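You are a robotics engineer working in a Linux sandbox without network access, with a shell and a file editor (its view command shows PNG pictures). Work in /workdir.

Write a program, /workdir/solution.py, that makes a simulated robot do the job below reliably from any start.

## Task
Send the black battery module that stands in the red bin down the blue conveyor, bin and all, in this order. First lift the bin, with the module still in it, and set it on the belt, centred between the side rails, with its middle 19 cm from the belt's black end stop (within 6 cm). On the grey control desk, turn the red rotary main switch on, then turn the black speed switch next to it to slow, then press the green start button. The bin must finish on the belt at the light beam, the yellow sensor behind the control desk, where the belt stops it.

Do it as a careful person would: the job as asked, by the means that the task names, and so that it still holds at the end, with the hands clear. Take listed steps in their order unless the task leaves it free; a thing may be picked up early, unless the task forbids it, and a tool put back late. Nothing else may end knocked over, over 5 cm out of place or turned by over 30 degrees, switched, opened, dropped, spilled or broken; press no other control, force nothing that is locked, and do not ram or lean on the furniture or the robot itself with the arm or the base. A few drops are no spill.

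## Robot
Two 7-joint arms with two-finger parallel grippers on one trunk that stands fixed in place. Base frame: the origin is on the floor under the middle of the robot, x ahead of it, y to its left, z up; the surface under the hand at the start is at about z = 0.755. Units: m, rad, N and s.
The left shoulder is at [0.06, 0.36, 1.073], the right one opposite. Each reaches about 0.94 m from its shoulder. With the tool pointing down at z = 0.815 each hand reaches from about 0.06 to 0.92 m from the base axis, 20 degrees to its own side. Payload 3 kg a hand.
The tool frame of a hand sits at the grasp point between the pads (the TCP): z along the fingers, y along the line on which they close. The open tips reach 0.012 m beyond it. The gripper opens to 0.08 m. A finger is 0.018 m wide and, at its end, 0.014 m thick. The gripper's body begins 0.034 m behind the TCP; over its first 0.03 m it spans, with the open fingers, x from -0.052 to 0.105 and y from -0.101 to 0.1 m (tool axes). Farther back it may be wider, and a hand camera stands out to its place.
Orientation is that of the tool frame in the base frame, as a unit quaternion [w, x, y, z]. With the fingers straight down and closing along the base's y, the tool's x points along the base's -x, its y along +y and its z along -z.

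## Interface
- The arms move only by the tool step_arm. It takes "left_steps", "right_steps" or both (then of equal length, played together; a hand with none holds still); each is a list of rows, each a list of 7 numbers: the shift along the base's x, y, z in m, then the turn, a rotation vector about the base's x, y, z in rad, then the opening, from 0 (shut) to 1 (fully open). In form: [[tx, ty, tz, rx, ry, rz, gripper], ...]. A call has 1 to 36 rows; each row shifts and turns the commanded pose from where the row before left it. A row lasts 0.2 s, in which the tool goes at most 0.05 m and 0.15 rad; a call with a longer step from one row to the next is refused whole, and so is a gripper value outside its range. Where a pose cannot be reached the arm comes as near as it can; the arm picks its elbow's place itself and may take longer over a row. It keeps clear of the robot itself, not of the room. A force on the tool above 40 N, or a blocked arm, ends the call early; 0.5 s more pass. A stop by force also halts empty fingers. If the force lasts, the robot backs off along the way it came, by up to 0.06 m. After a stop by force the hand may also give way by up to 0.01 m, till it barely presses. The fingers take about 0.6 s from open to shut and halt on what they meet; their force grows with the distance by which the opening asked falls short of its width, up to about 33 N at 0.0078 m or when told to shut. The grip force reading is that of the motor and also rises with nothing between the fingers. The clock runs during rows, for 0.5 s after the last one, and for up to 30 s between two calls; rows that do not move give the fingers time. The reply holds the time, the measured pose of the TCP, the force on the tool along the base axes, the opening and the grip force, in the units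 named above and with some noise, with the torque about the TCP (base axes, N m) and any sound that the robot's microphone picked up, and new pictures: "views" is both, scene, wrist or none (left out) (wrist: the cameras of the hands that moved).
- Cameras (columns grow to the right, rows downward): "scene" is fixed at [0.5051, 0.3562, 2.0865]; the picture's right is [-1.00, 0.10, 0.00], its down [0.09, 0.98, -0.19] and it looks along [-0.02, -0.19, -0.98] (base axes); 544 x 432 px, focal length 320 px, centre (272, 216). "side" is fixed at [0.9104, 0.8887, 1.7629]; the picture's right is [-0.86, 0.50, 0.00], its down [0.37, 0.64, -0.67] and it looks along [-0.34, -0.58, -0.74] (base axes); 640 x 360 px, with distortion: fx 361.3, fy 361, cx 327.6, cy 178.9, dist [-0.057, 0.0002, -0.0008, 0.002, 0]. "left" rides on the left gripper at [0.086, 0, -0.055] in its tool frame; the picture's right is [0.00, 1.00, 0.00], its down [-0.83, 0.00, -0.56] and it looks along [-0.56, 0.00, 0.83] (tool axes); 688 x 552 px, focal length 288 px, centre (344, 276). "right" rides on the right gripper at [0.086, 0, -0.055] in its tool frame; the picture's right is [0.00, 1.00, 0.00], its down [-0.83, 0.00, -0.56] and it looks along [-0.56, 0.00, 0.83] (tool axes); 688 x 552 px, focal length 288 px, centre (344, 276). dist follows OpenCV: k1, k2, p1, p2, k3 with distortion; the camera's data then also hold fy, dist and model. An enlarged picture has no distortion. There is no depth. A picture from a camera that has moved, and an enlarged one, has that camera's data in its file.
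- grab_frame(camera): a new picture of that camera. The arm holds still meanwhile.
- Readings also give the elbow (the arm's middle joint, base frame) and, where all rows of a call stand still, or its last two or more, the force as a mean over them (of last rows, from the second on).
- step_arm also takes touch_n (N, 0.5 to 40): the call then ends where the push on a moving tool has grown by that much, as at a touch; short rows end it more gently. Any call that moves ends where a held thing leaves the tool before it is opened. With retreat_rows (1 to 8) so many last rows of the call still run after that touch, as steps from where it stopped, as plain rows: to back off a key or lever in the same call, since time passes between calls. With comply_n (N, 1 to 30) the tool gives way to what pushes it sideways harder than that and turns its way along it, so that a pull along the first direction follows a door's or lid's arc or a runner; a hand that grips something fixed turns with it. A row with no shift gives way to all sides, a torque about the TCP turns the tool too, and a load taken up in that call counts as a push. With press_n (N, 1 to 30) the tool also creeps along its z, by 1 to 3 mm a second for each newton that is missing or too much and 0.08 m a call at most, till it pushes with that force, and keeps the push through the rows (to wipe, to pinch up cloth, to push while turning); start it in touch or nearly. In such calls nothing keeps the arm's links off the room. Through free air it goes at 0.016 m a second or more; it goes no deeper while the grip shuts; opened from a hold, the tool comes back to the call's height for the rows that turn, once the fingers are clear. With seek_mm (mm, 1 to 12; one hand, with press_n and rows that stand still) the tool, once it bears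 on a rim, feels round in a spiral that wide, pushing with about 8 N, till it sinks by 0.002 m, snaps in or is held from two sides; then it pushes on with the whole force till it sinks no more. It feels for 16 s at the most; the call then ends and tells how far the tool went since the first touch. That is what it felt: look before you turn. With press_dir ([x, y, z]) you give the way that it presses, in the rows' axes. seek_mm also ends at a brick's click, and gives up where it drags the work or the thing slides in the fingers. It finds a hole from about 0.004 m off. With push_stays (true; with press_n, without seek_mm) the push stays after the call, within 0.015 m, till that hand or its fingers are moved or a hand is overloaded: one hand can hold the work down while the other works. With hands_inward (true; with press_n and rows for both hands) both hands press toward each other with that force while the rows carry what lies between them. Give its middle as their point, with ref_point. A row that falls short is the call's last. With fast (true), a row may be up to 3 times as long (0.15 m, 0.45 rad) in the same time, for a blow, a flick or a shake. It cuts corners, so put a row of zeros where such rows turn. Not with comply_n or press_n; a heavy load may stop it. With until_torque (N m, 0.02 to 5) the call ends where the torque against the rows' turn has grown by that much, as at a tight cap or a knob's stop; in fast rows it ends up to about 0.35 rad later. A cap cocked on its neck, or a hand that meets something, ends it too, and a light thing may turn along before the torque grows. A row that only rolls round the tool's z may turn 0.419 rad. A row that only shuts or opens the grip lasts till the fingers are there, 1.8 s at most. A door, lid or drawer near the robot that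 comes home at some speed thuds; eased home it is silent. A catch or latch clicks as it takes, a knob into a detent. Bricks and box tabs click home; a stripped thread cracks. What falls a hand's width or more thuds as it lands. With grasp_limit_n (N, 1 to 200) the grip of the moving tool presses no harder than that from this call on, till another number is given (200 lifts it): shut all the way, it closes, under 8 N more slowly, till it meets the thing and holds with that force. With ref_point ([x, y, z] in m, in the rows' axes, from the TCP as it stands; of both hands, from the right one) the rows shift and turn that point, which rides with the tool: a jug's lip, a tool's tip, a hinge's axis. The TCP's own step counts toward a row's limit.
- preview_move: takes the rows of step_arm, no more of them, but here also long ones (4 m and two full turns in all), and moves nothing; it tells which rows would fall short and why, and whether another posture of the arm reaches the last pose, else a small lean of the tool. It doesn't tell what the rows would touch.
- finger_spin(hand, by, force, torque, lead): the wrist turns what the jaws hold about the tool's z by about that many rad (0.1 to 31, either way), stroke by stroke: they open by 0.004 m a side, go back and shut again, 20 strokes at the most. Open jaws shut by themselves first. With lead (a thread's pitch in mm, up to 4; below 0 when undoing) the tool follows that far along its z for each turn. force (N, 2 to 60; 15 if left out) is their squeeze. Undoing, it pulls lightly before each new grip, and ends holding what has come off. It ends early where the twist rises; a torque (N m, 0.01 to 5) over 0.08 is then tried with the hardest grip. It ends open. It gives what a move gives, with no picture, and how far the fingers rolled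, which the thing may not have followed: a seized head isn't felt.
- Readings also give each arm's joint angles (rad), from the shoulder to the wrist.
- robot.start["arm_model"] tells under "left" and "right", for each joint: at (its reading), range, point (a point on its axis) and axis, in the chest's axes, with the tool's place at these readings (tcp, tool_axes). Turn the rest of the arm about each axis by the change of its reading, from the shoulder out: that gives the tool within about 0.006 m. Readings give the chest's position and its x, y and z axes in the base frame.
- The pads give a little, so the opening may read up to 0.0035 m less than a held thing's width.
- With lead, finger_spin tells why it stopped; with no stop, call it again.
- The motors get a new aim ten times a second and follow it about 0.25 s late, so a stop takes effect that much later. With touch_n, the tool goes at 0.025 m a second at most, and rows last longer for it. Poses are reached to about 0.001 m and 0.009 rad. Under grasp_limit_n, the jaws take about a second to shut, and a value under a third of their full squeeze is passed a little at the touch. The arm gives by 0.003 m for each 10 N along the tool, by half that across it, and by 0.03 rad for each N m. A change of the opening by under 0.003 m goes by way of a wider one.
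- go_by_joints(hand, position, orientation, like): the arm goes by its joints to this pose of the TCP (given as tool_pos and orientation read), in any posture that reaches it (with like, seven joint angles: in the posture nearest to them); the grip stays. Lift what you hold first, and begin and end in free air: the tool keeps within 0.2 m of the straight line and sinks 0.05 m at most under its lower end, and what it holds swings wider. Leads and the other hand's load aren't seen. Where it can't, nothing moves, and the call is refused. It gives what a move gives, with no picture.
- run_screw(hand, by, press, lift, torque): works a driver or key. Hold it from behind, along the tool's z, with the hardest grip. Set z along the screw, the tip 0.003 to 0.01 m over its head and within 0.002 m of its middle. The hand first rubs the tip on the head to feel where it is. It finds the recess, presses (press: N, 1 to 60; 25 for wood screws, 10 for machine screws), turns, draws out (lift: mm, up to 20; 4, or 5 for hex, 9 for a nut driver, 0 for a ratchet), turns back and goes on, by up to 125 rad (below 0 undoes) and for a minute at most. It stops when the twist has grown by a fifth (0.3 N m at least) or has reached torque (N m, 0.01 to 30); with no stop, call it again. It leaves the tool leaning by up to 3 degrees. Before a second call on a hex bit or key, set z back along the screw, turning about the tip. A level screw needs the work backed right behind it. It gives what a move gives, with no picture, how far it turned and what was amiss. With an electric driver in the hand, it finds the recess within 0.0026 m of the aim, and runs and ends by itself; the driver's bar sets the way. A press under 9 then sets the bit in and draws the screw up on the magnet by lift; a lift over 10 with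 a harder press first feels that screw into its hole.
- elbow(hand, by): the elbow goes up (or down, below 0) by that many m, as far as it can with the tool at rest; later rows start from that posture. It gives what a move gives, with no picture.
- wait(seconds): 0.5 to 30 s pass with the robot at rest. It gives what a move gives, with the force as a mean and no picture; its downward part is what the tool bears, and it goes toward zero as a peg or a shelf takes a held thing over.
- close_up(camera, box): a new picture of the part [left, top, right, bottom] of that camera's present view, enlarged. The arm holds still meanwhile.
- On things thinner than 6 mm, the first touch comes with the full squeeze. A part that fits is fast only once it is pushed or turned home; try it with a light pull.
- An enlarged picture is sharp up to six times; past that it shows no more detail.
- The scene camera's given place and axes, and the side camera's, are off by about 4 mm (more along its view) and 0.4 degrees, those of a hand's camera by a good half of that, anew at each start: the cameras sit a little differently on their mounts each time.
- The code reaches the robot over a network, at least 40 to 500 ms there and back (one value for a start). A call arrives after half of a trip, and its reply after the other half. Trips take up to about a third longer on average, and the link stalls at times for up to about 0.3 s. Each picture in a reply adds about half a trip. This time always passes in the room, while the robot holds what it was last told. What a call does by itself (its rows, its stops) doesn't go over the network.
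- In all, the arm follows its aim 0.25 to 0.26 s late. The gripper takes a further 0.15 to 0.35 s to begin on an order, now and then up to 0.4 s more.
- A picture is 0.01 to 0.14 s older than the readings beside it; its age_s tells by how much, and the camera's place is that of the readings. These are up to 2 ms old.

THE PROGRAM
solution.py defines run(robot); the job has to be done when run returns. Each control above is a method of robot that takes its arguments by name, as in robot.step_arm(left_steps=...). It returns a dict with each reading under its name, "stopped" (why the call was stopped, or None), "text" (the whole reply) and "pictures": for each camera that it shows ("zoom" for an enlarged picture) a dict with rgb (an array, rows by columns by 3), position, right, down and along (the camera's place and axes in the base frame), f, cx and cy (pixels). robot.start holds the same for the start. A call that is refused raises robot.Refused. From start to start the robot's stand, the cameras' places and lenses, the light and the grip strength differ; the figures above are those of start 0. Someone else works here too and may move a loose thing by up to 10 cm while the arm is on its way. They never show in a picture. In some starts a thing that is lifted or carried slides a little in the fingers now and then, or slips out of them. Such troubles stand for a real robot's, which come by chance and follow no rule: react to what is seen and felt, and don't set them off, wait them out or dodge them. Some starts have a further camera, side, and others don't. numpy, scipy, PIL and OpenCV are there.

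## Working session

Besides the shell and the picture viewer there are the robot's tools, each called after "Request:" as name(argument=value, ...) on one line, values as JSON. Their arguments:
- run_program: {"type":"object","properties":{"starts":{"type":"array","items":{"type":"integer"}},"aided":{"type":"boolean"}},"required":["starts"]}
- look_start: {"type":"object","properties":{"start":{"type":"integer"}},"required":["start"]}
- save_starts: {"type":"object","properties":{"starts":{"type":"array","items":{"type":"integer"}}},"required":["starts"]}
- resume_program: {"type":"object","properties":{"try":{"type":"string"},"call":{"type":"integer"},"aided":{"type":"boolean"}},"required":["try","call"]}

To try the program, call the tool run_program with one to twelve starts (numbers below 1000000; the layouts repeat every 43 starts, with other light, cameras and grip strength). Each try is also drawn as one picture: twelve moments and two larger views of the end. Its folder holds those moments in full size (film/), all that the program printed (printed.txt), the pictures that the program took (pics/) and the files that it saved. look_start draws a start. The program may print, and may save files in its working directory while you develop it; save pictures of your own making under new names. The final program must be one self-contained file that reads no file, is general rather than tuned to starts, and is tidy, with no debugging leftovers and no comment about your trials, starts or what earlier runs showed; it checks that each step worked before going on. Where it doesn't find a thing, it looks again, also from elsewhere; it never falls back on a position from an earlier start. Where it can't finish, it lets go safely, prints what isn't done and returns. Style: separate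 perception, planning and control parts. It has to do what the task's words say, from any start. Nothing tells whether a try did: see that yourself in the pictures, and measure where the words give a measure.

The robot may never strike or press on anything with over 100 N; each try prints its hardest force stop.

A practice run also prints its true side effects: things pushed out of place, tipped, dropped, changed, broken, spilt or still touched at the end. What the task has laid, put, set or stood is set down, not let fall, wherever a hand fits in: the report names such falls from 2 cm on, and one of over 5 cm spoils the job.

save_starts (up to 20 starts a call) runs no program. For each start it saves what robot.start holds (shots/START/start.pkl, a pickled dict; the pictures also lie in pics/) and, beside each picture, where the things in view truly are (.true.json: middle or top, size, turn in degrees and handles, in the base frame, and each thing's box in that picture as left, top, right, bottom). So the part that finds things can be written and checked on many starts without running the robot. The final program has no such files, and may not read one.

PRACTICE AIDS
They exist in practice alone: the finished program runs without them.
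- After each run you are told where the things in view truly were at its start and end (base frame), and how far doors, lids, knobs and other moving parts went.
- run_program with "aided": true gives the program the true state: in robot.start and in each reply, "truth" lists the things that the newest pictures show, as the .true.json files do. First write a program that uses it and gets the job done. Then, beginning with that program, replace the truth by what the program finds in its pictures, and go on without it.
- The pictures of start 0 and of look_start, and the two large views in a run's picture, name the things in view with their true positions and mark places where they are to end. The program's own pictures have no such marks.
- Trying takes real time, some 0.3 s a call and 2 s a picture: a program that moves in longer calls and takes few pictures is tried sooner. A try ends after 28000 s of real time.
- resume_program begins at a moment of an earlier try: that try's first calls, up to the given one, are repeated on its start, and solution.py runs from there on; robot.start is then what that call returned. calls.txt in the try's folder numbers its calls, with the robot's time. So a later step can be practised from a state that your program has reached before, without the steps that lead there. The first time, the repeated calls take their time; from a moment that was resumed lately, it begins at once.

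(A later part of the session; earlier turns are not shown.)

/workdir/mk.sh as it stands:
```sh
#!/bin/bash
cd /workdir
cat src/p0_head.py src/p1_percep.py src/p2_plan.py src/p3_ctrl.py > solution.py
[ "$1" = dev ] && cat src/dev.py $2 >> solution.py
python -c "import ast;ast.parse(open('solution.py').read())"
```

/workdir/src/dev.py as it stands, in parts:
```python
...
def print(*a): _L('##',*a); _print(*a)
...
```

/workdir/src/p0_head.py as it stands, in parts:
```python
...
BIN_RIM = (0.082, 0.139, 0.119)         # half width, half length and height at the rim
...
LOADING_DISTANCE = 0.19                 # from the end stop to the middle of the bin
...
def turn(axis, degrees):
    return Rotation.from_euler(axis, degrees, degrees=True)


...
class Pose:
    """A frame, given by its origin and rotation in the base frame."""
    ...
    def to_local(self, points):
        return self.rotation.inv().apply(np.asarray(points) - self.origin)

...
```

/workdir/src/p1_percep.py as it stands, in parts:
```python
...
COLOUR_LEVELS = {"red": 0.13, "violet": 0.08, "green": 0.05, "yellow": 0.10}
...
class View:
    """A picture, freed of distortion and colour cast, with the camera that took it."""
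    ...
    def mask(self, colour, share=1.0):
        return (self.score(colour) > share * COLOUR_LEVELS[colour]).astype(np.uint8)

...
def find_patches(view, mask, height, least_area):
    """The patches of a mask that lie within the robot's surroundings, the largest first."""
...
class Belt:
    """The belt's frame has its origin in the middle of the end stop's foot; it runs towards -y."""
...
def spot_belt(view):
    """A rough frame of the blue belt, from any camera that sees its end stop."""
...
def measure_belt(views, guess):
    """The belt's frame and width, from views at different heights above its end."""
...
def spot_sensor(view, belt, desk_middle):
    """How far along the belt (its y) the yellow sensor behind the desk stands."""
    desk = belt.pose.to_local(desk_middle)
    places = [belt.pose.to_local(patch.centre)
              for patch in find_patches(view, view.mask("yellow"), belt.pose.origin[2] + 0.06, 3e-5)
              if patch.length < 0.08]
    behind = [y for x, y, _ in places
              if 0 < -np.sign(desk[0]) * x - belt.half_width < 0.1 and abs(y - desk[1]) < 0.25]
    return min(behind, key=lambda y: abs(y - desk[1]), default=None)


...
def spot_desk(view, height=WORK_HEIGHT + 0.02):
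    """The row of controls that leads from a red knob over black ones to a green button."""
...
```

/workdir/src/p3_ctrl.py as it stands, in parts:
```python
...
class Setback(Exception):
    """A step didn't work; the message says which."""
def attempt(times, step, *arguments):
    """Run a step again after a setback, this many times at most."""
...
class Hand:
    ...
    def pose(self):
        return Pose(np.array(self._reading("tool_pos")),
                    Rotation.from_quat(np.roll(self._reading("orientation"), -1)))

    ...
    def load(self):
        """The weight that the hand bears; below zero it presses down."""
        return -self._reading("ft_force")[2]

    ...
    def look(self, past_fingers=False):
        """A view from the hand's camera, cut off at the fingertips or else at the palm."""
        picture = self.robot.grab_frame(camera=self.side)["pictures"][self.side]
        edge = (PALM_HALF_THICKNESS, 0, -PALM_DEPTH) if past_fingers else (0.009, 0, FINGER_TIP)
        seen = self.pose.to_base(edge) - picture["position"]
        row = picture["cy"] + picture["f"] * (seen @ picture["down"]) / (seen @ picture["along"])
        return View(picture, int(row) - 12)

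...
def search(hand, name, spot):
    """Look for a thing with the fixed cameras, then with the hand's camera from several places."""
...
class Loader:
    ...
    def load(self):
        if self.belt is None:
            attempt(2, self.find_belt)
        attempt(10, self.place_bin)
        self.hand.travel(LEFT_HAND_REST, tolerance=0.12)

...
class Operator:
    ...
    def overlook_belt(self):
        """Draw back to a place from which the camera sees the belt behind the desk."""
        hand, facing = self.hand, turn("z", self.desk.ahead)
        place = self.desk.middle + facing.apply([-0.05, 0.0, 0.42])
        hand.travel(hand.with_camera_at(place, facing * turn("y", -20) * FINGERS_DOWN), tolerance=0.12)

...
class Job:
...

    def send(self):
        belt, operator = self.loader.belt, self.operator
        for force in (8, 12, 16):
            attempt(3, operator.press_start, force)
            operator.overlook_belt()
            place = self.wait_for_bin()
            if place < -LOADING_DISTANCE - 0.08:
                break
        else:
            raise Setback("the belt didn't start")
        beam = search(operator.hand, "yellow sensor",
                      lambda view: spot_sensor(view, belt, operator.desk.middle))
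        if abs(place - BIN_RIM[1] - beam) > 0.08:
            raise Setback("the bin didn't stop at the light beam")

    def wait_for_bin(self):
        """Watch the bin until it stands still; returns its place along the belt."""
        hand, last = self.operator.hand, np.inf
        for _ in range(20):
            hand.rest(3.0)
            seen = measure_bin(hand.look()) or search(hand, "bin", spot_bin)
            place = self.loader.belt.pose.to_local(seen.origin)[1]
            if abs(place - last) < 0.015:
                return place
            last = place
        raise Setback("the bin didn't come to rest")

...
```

View /tmp/g.png

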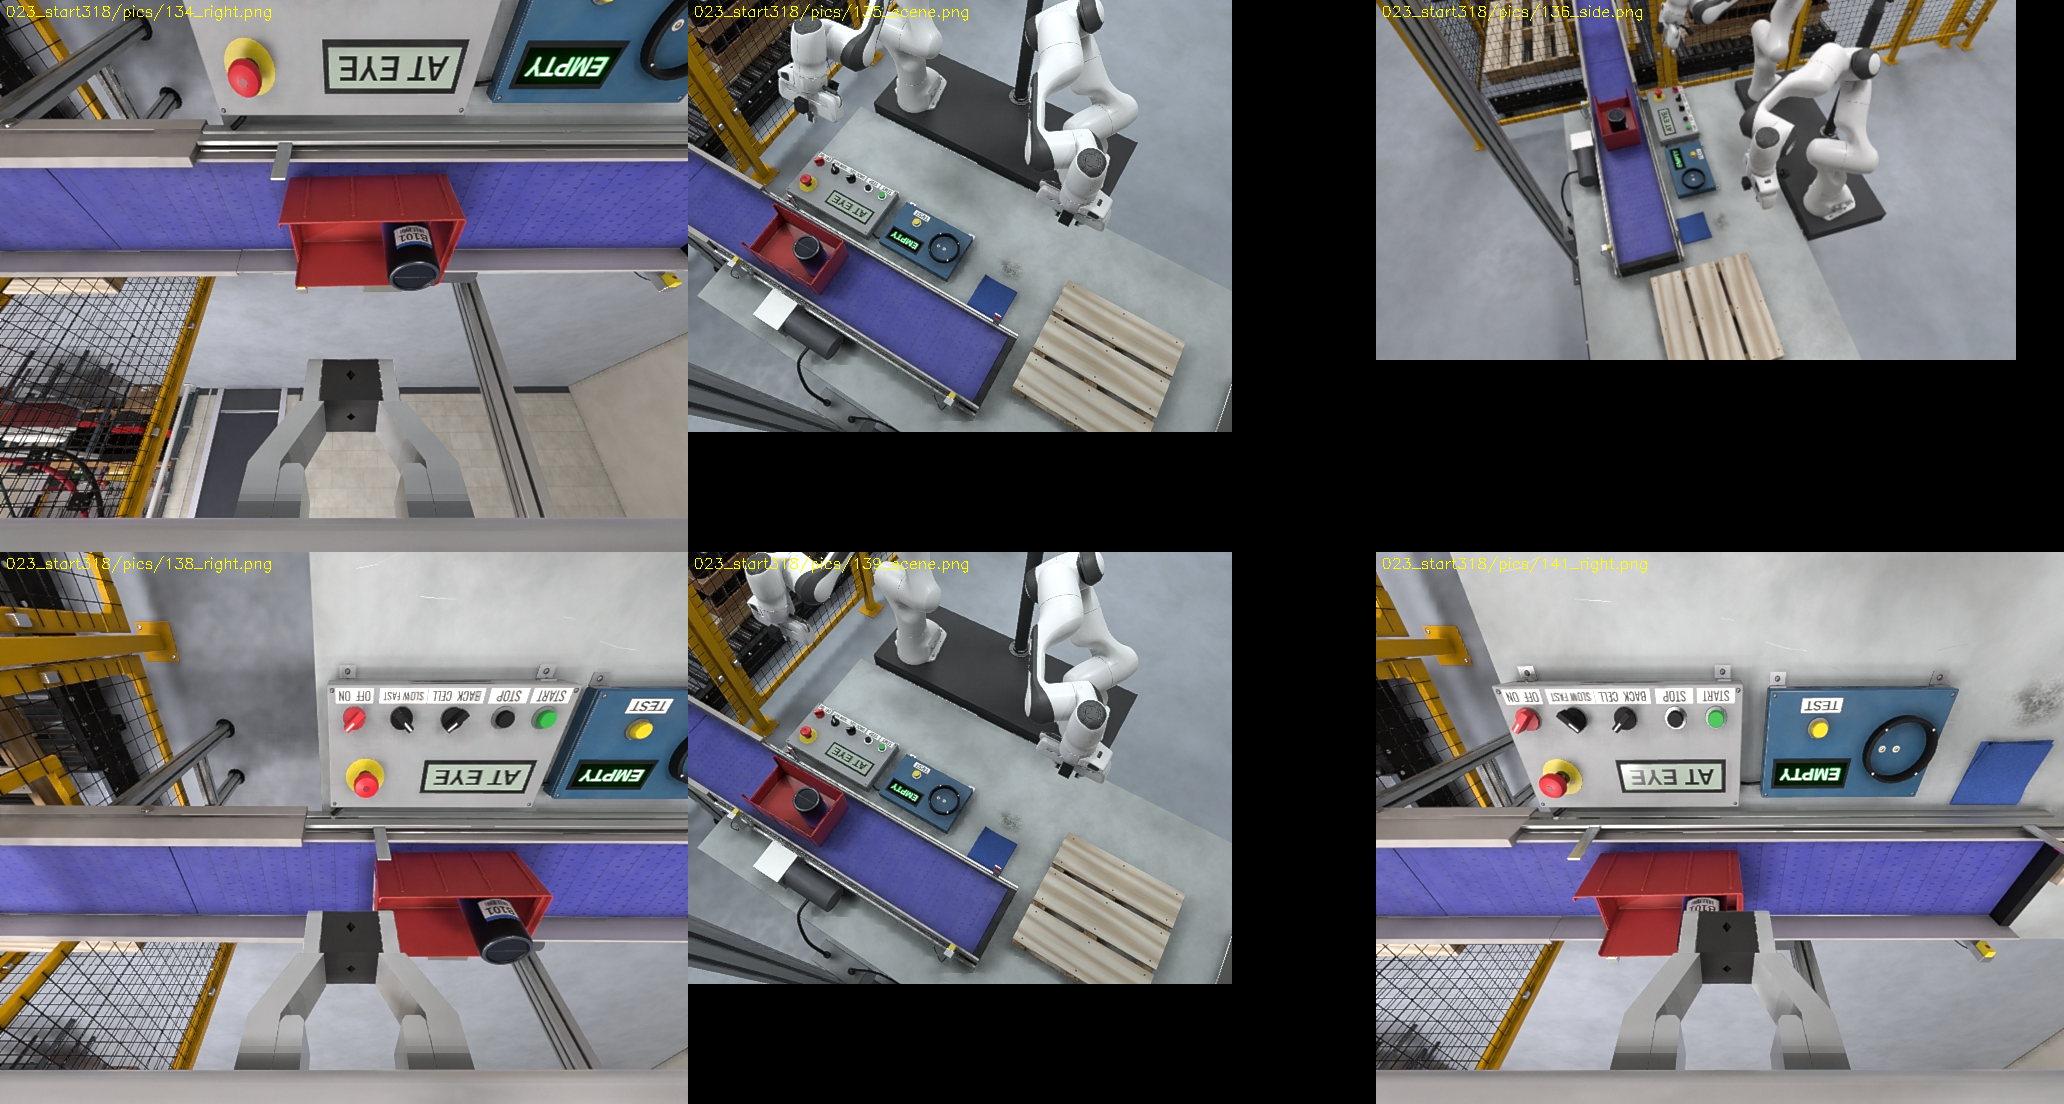

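```bash
cd /workdir && python - <<'E'
p='src/p3_ctrl.py'
s=open(p).read()
a=s[s.index("    def send(self):"):s.index("    def wait_for_bin(self):")]
b='''    def spot_beam(self, view):
        return spot_sensor(view, self.loader.belt, self.operator.desk.middle)

    def send(self):
        """Note the sensor's place while no bin hides it, start the belt and see the bin arrive."""
        operator = self.operator
        operator.overlook_belt()
        beam = self.spot_beam(operator.hand.look())
        for force in (8, 12, 16):
            attempt(3, operator.press_start, force)
            operator.overlook_belt()
            place = self.wait_for_bin()
            if place < -LOADING_DISTANCE - 0.08:
                break
        else:
            raise Setback("the belt didn't start")
        if beam is None:
            beam = search(operator.hand, "yellow sensor", self.spot_beam)
        if abs(place - BIN_RIM[1] - beam) > 0.08:
            raise Setback("the bin didn't stop at the light beam")

'''
s=s.replace(a,b); open(p,'w').write(s)
E
./mk.sh; cat > t5.py <<'E'
import json,glob,pickle,numpy as np,solution as S
from redtest import load
def patches(v,belt,share):
    return [(belt.pose.to_local(p.centre).round(3).tolist()[:2],len(p.pixels),round(p.area*1e5,1)) for p in S.find_patches(v,v.mask('yellow',share),0.82,0) if p.length<.08 and 0.1<belt.pose.to_local(p.centre)[0]<.25 and -1.2<belt.pose.to_local(p.centre)[1]<-.4]
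belt=S.Belt(S.Pose(np.array([.835,.42,.76]),S.turn('z',0)),.115)
v=S.View(load('runs/023_start318/pics/135_scene.png'))
for sh in(1,.7,.5): print(sh,patches(v,belt,sh))
n={1:0,.7:0,.5:0}; ys={k:[] for k in n}
for d in sorted(glob.glob('shots/*')):
    st=pickle.load(open(d+'/start.pkl','rb')); v=S.View(st['pictures']['scene'])
    b=S.spot_belt(v); k=S.spot_desk(v)
    for sh in n:
        S.COLOUR_LEVELS['yellow']=.1*sh
        y=S.spot_sensor(v,b,k.middle)
        if y is not None: ys[sh].append(y)
for k,y in ys.items(): print(k,len(y),np.min(y).round(3),np.max(y).round(3))
E
python t5.py
```

```text
1 [([0.127, -0.873], 31, np.float64(35.2))]
0.7 [([0.128, -0.873], 44, np.float64(49.9))]
0.5 [([0.127, -0.872], 51, np.float64(57.8))]
1 60 -0.889 -0.867
0.7 60 -0.889 -0.87
0.5 60 -0.889 -0.868
```

```bash
cd /workdir && cat > t6.py <<'E'
import glob,numpy as np,solution as S
from redtest import load
d='runs/023_start318/pics/'
rough=S.spot_belt(S.View(load(d+'001_scene.png')))
L=[p for p in sorted(glob.glob(d+'*_left.png'))][1:3]
belt=S.measure_belt([S.View(load(p),348) for p in L],rough)
print(belt.pose.origin,belt.pose.yaw,belt.half_width)
v=S.View(load(d+'135_scene.png'))
for p in S.find_patches(v,v.mask('yellow'),belt.pose.origin[2]+.06,3e-5):
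    q=belt.pose.to_local(p.centre)
    if 0<q[0]<.3 and p.length<.08: print(q.round(3),'beyond edge %.4f'%(q[0]-belt.half_width),p.length)
print(S.spot_sensor(v,belt,np.array([.505,-.35,.78])))
E
python t6.py; sed -i 's/if 0 < -np.sign(desk\[0\]) \* x - belt.half_width < 0.1 and/if -0.04 < -np.sign(desk[0]) * x - belt.half_width < 0.1 and/' src/p1_percep.py && ./mk.sh && python t6.py | tail -n 1; python t5.py | tail -n 3; awk 'length>104{print FILENAME": "FNR": "length}' solution.py; ./mk.sh dev
```

```text
[0.83426314 0.42687835 0.75661946] 1.1331530200226916 0.11529068581768864
[ 0.11  -0.884  0.06 ] beyond edge -0.0050 0.029149137437343597
[ 0.126 -0.065  0.06 ] beyond edge 0.0107 0.022194869816303253
None
-0.8840903693722245
1 60 -0.889 -0.867
0.7 60 -0.889 -0.87
0.5 60 -0.889 -0.868
```

Request:
run_program(starts=[318,121,156], aided=true)

```text
start 318: the program ran to its end; ended at 178 s after 115 calls; force stops 0; side effects: none; picture: runs/024_start318/film.png
truly, at the start (base frame, m): reject bin middle [0.58, 0.65, 0.831], turned 0.0 degrees; conveyor loading spot top [0.835, 0.23, 0.76], turned -90.0 degrees; bench main switch middle [0.505, -0.49, 0.769], turned to -45.0 degrees (shut -45.0, open 45.0); belt speed switch middle [0.505, -0.42, 0.769], turned to 45.0 degrees (shut -45.0, open 45.0); belt start button middle [0.505, -0.21, 0.765], slid to -0.0 (shut 0.0, open 0.004); conveyor light beam top [0.835, -0.37, 0.76], turned -90.0 degrees; battery module middle [0.58, 0.72, 0.855], turned -90.0 degrees; belt direction switch middle [0.505, -0.345, 0.769], turned to 45.0 degrees (shut -45.0, open 45.0); bench emergency stop middle [0.6, -0.47, 0.789], slid to 0.0 (shut 0.0, open 0.008); belt stop button middle [0.505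, -0.27, 0.765], slid to -0.0 (shut 0.0, open 0.004)
truly, at the end (base frame, m): reject bin middle [0.834, -0.306, 0.82], turned 1.0 degrees; conveyor loading spot top [0.835, 0.23, 0.76], turned -90.0 degrees; bench main switch middle [0.505, -0.49, 0.769], turned to 44.6 degrees (shut -45.0, open 45.0); belt speed switch middle [0.505, -0.42, 0.769], turned to -45.0 degrees (shut -45.0, open 45.0); belt start button middle [0.505, -0.21, 0.765], slid to -0.0 (shut 0.0, open 0.004); conveyor light beam top [0.835, -0.37, 0.76], turned -90.0 degrees; bench emergency stop middle [0.6, -0.47, 0.789], slid to 0.0 (shut 0.0, open 0.008); belt direction switch middle [0.505, -0.345, 0.769], turned to 45.0 degrees (shut -45.0, open 45.0); belt stop button middle [0.505, -0.27, 0.765], slid to -0.0 (shut 0.0, open 0.004); rag middle [0.62, 0.31, 0.708], its own corners [[0.557, 0.374, 0.706], [0.556, 0.368, 0.708], [0.56, 0.368, 0.709], [0.563, 0.372, 0.711]], 27% lying open; battery module middle [0.833, -0.236, 0.844], turned -89.0 degrees
truly, parts that move: bench main switch turns from -45 (shut) to 45 (open) degrees: -45 at the start, -45 to 44.6 on the way, 44.6 at the end; belt speed switch turns from -45 (shut) to 45 (open) degrees: 45 at the start, -45 to 45 on the way, -45 at the end; belt start button slides from 0 (shut) to 4 (open) mm: -0 at the start, -0 to 3.1 on the way, -0 at the end; belt direction switch turns from -45 (shut) to 45 (open) degrees: 45 at the start, 45 to 45 on the way, 45 at the end; bench emergency stop slides from 0 (shut) to 8 (open) mm: 0 at the start, 0 to 0 on the way, 0 at the end; belt stop button slides from 0 (shut) to 4 (open) mm: -0 at the start, -0 to -0 on the way, -0 at the end; test button slides from 0 (shut) to 4 (open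) mm: -0 at the start, -0 to -0 on the way, -0 at the end; sprung contact pin slides from 0 (shut) to 3 (open) mm: -0 at the start, -0 to -0 on the way, -0 at the end
Done: the bin stands on the belt at the light beam.

start 121: the program ran to its end; ended at 183 s after 115 calls; force stops 0; side effects: none; picture: runs/024_start121/film.png
truly, at the start (base frame, m): reject bin middle [0.58, 0.7, 0.831], turned 0.0 degrees; conveyor loading spot top [0.835, 0.28, 0.76], turned -90.0 degrees; bench main switch middle [0.505, -0.44, 0.769], turned to -45.0 degrees (shut -45.0, open 45.0); belt speed switch middle [0.505, -0.37, 0.769], turned to 45.0 degrees (shut -45.0, open 45.0); belt start button middle [0.505, -0.16, 0.765], slid to -0.0 (shut 0.0, open 0.004); conveyor light beam top [0.835, -0.32, 0.76], turned -90.0 degrees; belt direction switch middle [0.505, -0.295, 0.769], turned to 45.0 degrees (shut -45.0, open 45.0); bench emergency stop middle [0.6, -0.42, 0.789], slid to 0.0 (shut 0.0, open 0.008); belt stop button middle [0.505, -0.22, 0.765], slid to -0.0 (shut 0.0, open 0.004); battery module middle [0.58, 0.77, 0.855], turned -90.0 degrees
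truly, at the end (base frame, m): reject bin middle [0.832, -0.258, 0.82], turned 0.0 degrees; conveyor loading spot top [0.835, 0.28, 0.76], turned -90.0 degrees; bench main switch middle [0.505, -0.44, 0.769], turned to 45.0 degrees (shut -45.0, open 45.0); belt speed switch middle [0.505, -0.37, 0.769], turned to -44.7 degrees (shut -45.0, open 45.0); belt start button middle [0.505, -0.16, 0.765], slid to -0.0 (shut 0.0, open 0.004); conveyor light beam top [0.835, -0.32, 0.76], turned -90.0 degrees; bench emergency stop middle [0.6, -0.42, 0.789], slid to 0.0 (shut 0.0, open 0.008); belt direction switch middle [0.505, -0.295, 0.769], turned to 45.0 degrees (shut -45.0, open 45.0); belt stop button middle [0.505, -0.22, 0.765], slid to -0.0 (shut 0.0, open 0.004); rag middle [0.62, 0.36, 0.708], its own corners [[0.557, 0.424, 0.706], [0.556, 0.418, 0.708], [0.56, 0.418, 0.709], [0.563, 0.422, 0.711]], 27% lying open; battery module middle [0.832, -0.188, 0.844], turned -90.0 degrees
truly, parts that move: bench main switch turns from -45 (shut) to 45 (open) degrees: -45 at the start, -45 to 45 on the way, 45 at the end; belt speed switch turns from -45 (shut) to 45 (open) degrees: 45 at the start, -44.7 to 45 on the way, -44.7 at the end; belt start button slides from 0 (shut) to 4 (open) mm: -0 at the start, -0 to 3.1 on the way, -0 at the end; belt direction switch turns from -45 (shut) to 45 (open) degrees: 45 at the start, 45 to 45 on the way, 45 at the end; bench emergency stop slides from 0 (shut) to 8 (open) mm: 0 at the start, 0 to 0 on the way, 0 at the end; belt stop button slides from 0 (shut) to 4 (open) mm: -0 at the start, -0 to -0 on the way, -0 at the end; test button slides from 0 (shut) to 4 (open) mm: -0 at the start, -0 to -0 on the way, -0 at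 the end; sprung contact pin slides from 0 (shut) to 3 (open) mm: -0 at the start, -0 to -0 on the way, -0 at the end
Done: the bin stands on the belt at the light beam.

start 156: the program ran to its end; ended at 188 s after 117 calls; force stops 0; side effects: none; picture: runs/024_start156/film.png
truly, at the start (base frame, m): reject bin middle [0.58, 0.6, 0.831], turned 0.0 degrees; conveyor loading spot top [0.835, 0.18, 0.76], turned -90.0 degrees; bench main switch middle [0.505, -0.54, 0.769], turned to -45.0 degrees (shut -45.0, open 45.0); belt speed switch middle [0.505, -0.47, 0.769], turned to 45.0 degrees (shut -45.0, open 45.0); belt start button middle [0.505, -0.26, 0.765], slid to -0.0 (shut 0.0, open 0.004); conveyor light beam top [0.835, -0.42, 0.76], turned -90.0 degrees; belt direction switch middle [0.505, -0.395, 0.769], turned to 45.0 degrees (shut -45.0, open 45.0); belt stop button middle [0.505, -0.32, 0.765], slid to -0.0 (shut 0.0, open 0.004); bench emergency stop middle [0.6, -0.52, 0.789], slid to 0.0 (shut 0.0, open 0.008); test button middle [0.525, -0.1, 0.75], slid to -0.0 (shut 0.0, open 0.004)
truly, at the end (base frame, m): reject bin middle [0.836, -0.358, 0.82], turned 0.0 degrees; conveyor loading spot top [0.835, 0.18, 0.76], turned -90.0 degrees; bench main switch middle [0.505, -0.54, 0.769], turned to 44.7 degrees (shut -45.0, open 45.0); belt speed switch middle [0.505, -0.47, 0.769], turned to -44.4 degrees (shut -45.0, open 45.0); belt start button middle [0.505, -0.26, 0.765], slid to -0.0 (shut 0.0, open 0.004); conveyor light beam top [0.835, -0.42, 0.76], turned -90.0 degrees; bench emergency stop middle [0.6, -0.52, 0.789], slid to 0.0 (shut 0.0, open 0.008); belt direction switch middle [0.505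, -0.395, 0.769], turned to 45.0 degrees (shut -45.0, open 45.0); belt stop button middle [0.505, -0.32, 0.765], slid to -0.0 (shut 0.0, open 0.004); battery module middle [0.835, -0.288, 0.844], turned -89.0 degrees
truly, parts that move: bench main switch turns from -45 (shut) to 45 (open) degrees: -45 at the start, -45 to 44.7 on the way, 44.7 at the end; belt speed switch turns from -45 (shut) to 45 (open) degrees: 45 at the start, -44.4 to 45 on the way, -44.4 at the end; belt start button slides from 0 (shut) to 4 (open) mm: -0 at the start, -0 to 3.9 on the way, -0 at the end; belt direction switch turns from -45 (shut) to 45 (open) degrees: 45 at the start, 45 to 45 on the way, 45 at the end; belt stop button slides from 0 (shut) to 4 (open) mm: -0 at the start, -0 to -0 on the way, -0 at the end; bench emergency stop slides from 0 (shut) to 8 (open) mm: 0 at the start, 0 to 0 on the way, 0 at the end; test button slides from 0 (shut) to 4 (open) mm: -0 at the start, -0 to -0 on the way, -0 at the end; charger switch turns from -45 (shut) to 45 (open) degrees: -45 at the start, -45 to -45 on the way, -45 at the end
Done: the bin stands on the belt at the light beam.
```

```bash
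cd /workdir && for d in runs/024*; do echo $d; grep -B1 "spot_sensor" $d/log.txt | tr '\n' ' '; echo; grep -o 'agree [0-9.]*' $d/log.txt | awk '{printf "%s ",$2}'; echo; grep "measure_bin" $d/log.txt | sed -n 4p | cut -c1-170; grep "touch_n': 8}" $d/log.txt | cut -c1-200; done; ./mk.sh; cp solution.py solution_clean_v4.py; grep -c "DEV\|_log" solution.py
```

```text
runs/024_start121
100 pic right    = spot_sensor -0.8768489879917108 
0.73 0.76 0.75 0.71 0.73 0.72 0.72 0.72 0.60 0.66 0.73 0.68 0.64 0.69 0.71 0.71 0.69 0.75 0.74 
   = measure_bin c [0.8347, 0.2855, 0.8315] rot [-0.0, -0.0, 0.3] foot 0.772 TRUE c [0.832, 0.286, 0.82] yaw 0.0 tilt 0 foot 0.76 mod [0.832, 0.356, 0.844]
108 step r t 169.0 p [0.5048, -0.1587, 0.7793] F [-0.5, -0.2, 3.6] M [-0.02, -0.01, 0.01] gap 0.0 4.9 {'touch_n': 8} stopped in row 36 (right hand): the force on the tool changed by as much as was ask
runs/024_start156
101 pic right    = spot_sensor -0.8706145935075056 
0.74 0.73 0.68 0.62 0.65 0.74 0.69 0.66 0.69 0.72 0.68 0.62 0.65 0.71 0.72 0.72 0.74 0.76 0.76 
   = measure_bin c [0.8328, 0.183, 0.8381] rot [0.0, 0.0, 0.7] foot 0.778 TRUE c [0.836, 0.184, 0.82] yaw 0.0 tilt 0 foot 0.76 mod [0.835, 0.254, 0.844]
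109 step r t 173.4 p [0.5045, -0.2585, 0.7781] F [-0.8, -2.0, 2.9] M [-0.03, -0.02, 0.01] gap 0.0001 1.1 {'touch_n': 8}  heard: click
110 step r t 174.8 p [0.5045, -0.2587, 0.7793] F [-0.5, -0.2, 3.9] M [-0.03, 0.02, -0.02] gap 0.0001 0.3 {'touch_n': 8} stopped in row 3 (right hand): the force on the tool changed by as much as was a
runs/024_start318
100 pic right    = spot_sensor -0.8719968779751428 
0.81 0.82 0.79 0.80 0.73 0.80 0.74 0.75 0.66 0.71 0.75 0.73 0.67 0.73 0.76 0.74 0.73 0.79 0.79 
   = measure_bin c [0.8344, 0.235, 0.832] rot [-0.0, 0.0, 1.0] foot 0.772 TRUE c [0.834, 0.236, 0.82] yaw 1.0 tilt 0 foot 0.76 mod [0.833, 0.307, 0.844]
108 step r t 165.9 p [0.504, -0.2095, 0.7792] F [-0.4, 0.2, 3.6] M [0.0, 0.0, -0.02] gap 0.0002 0.1 {'touch_n': 8} stopped in row 36 (right hand): the force on the tool changed by as much as was asked
0
```

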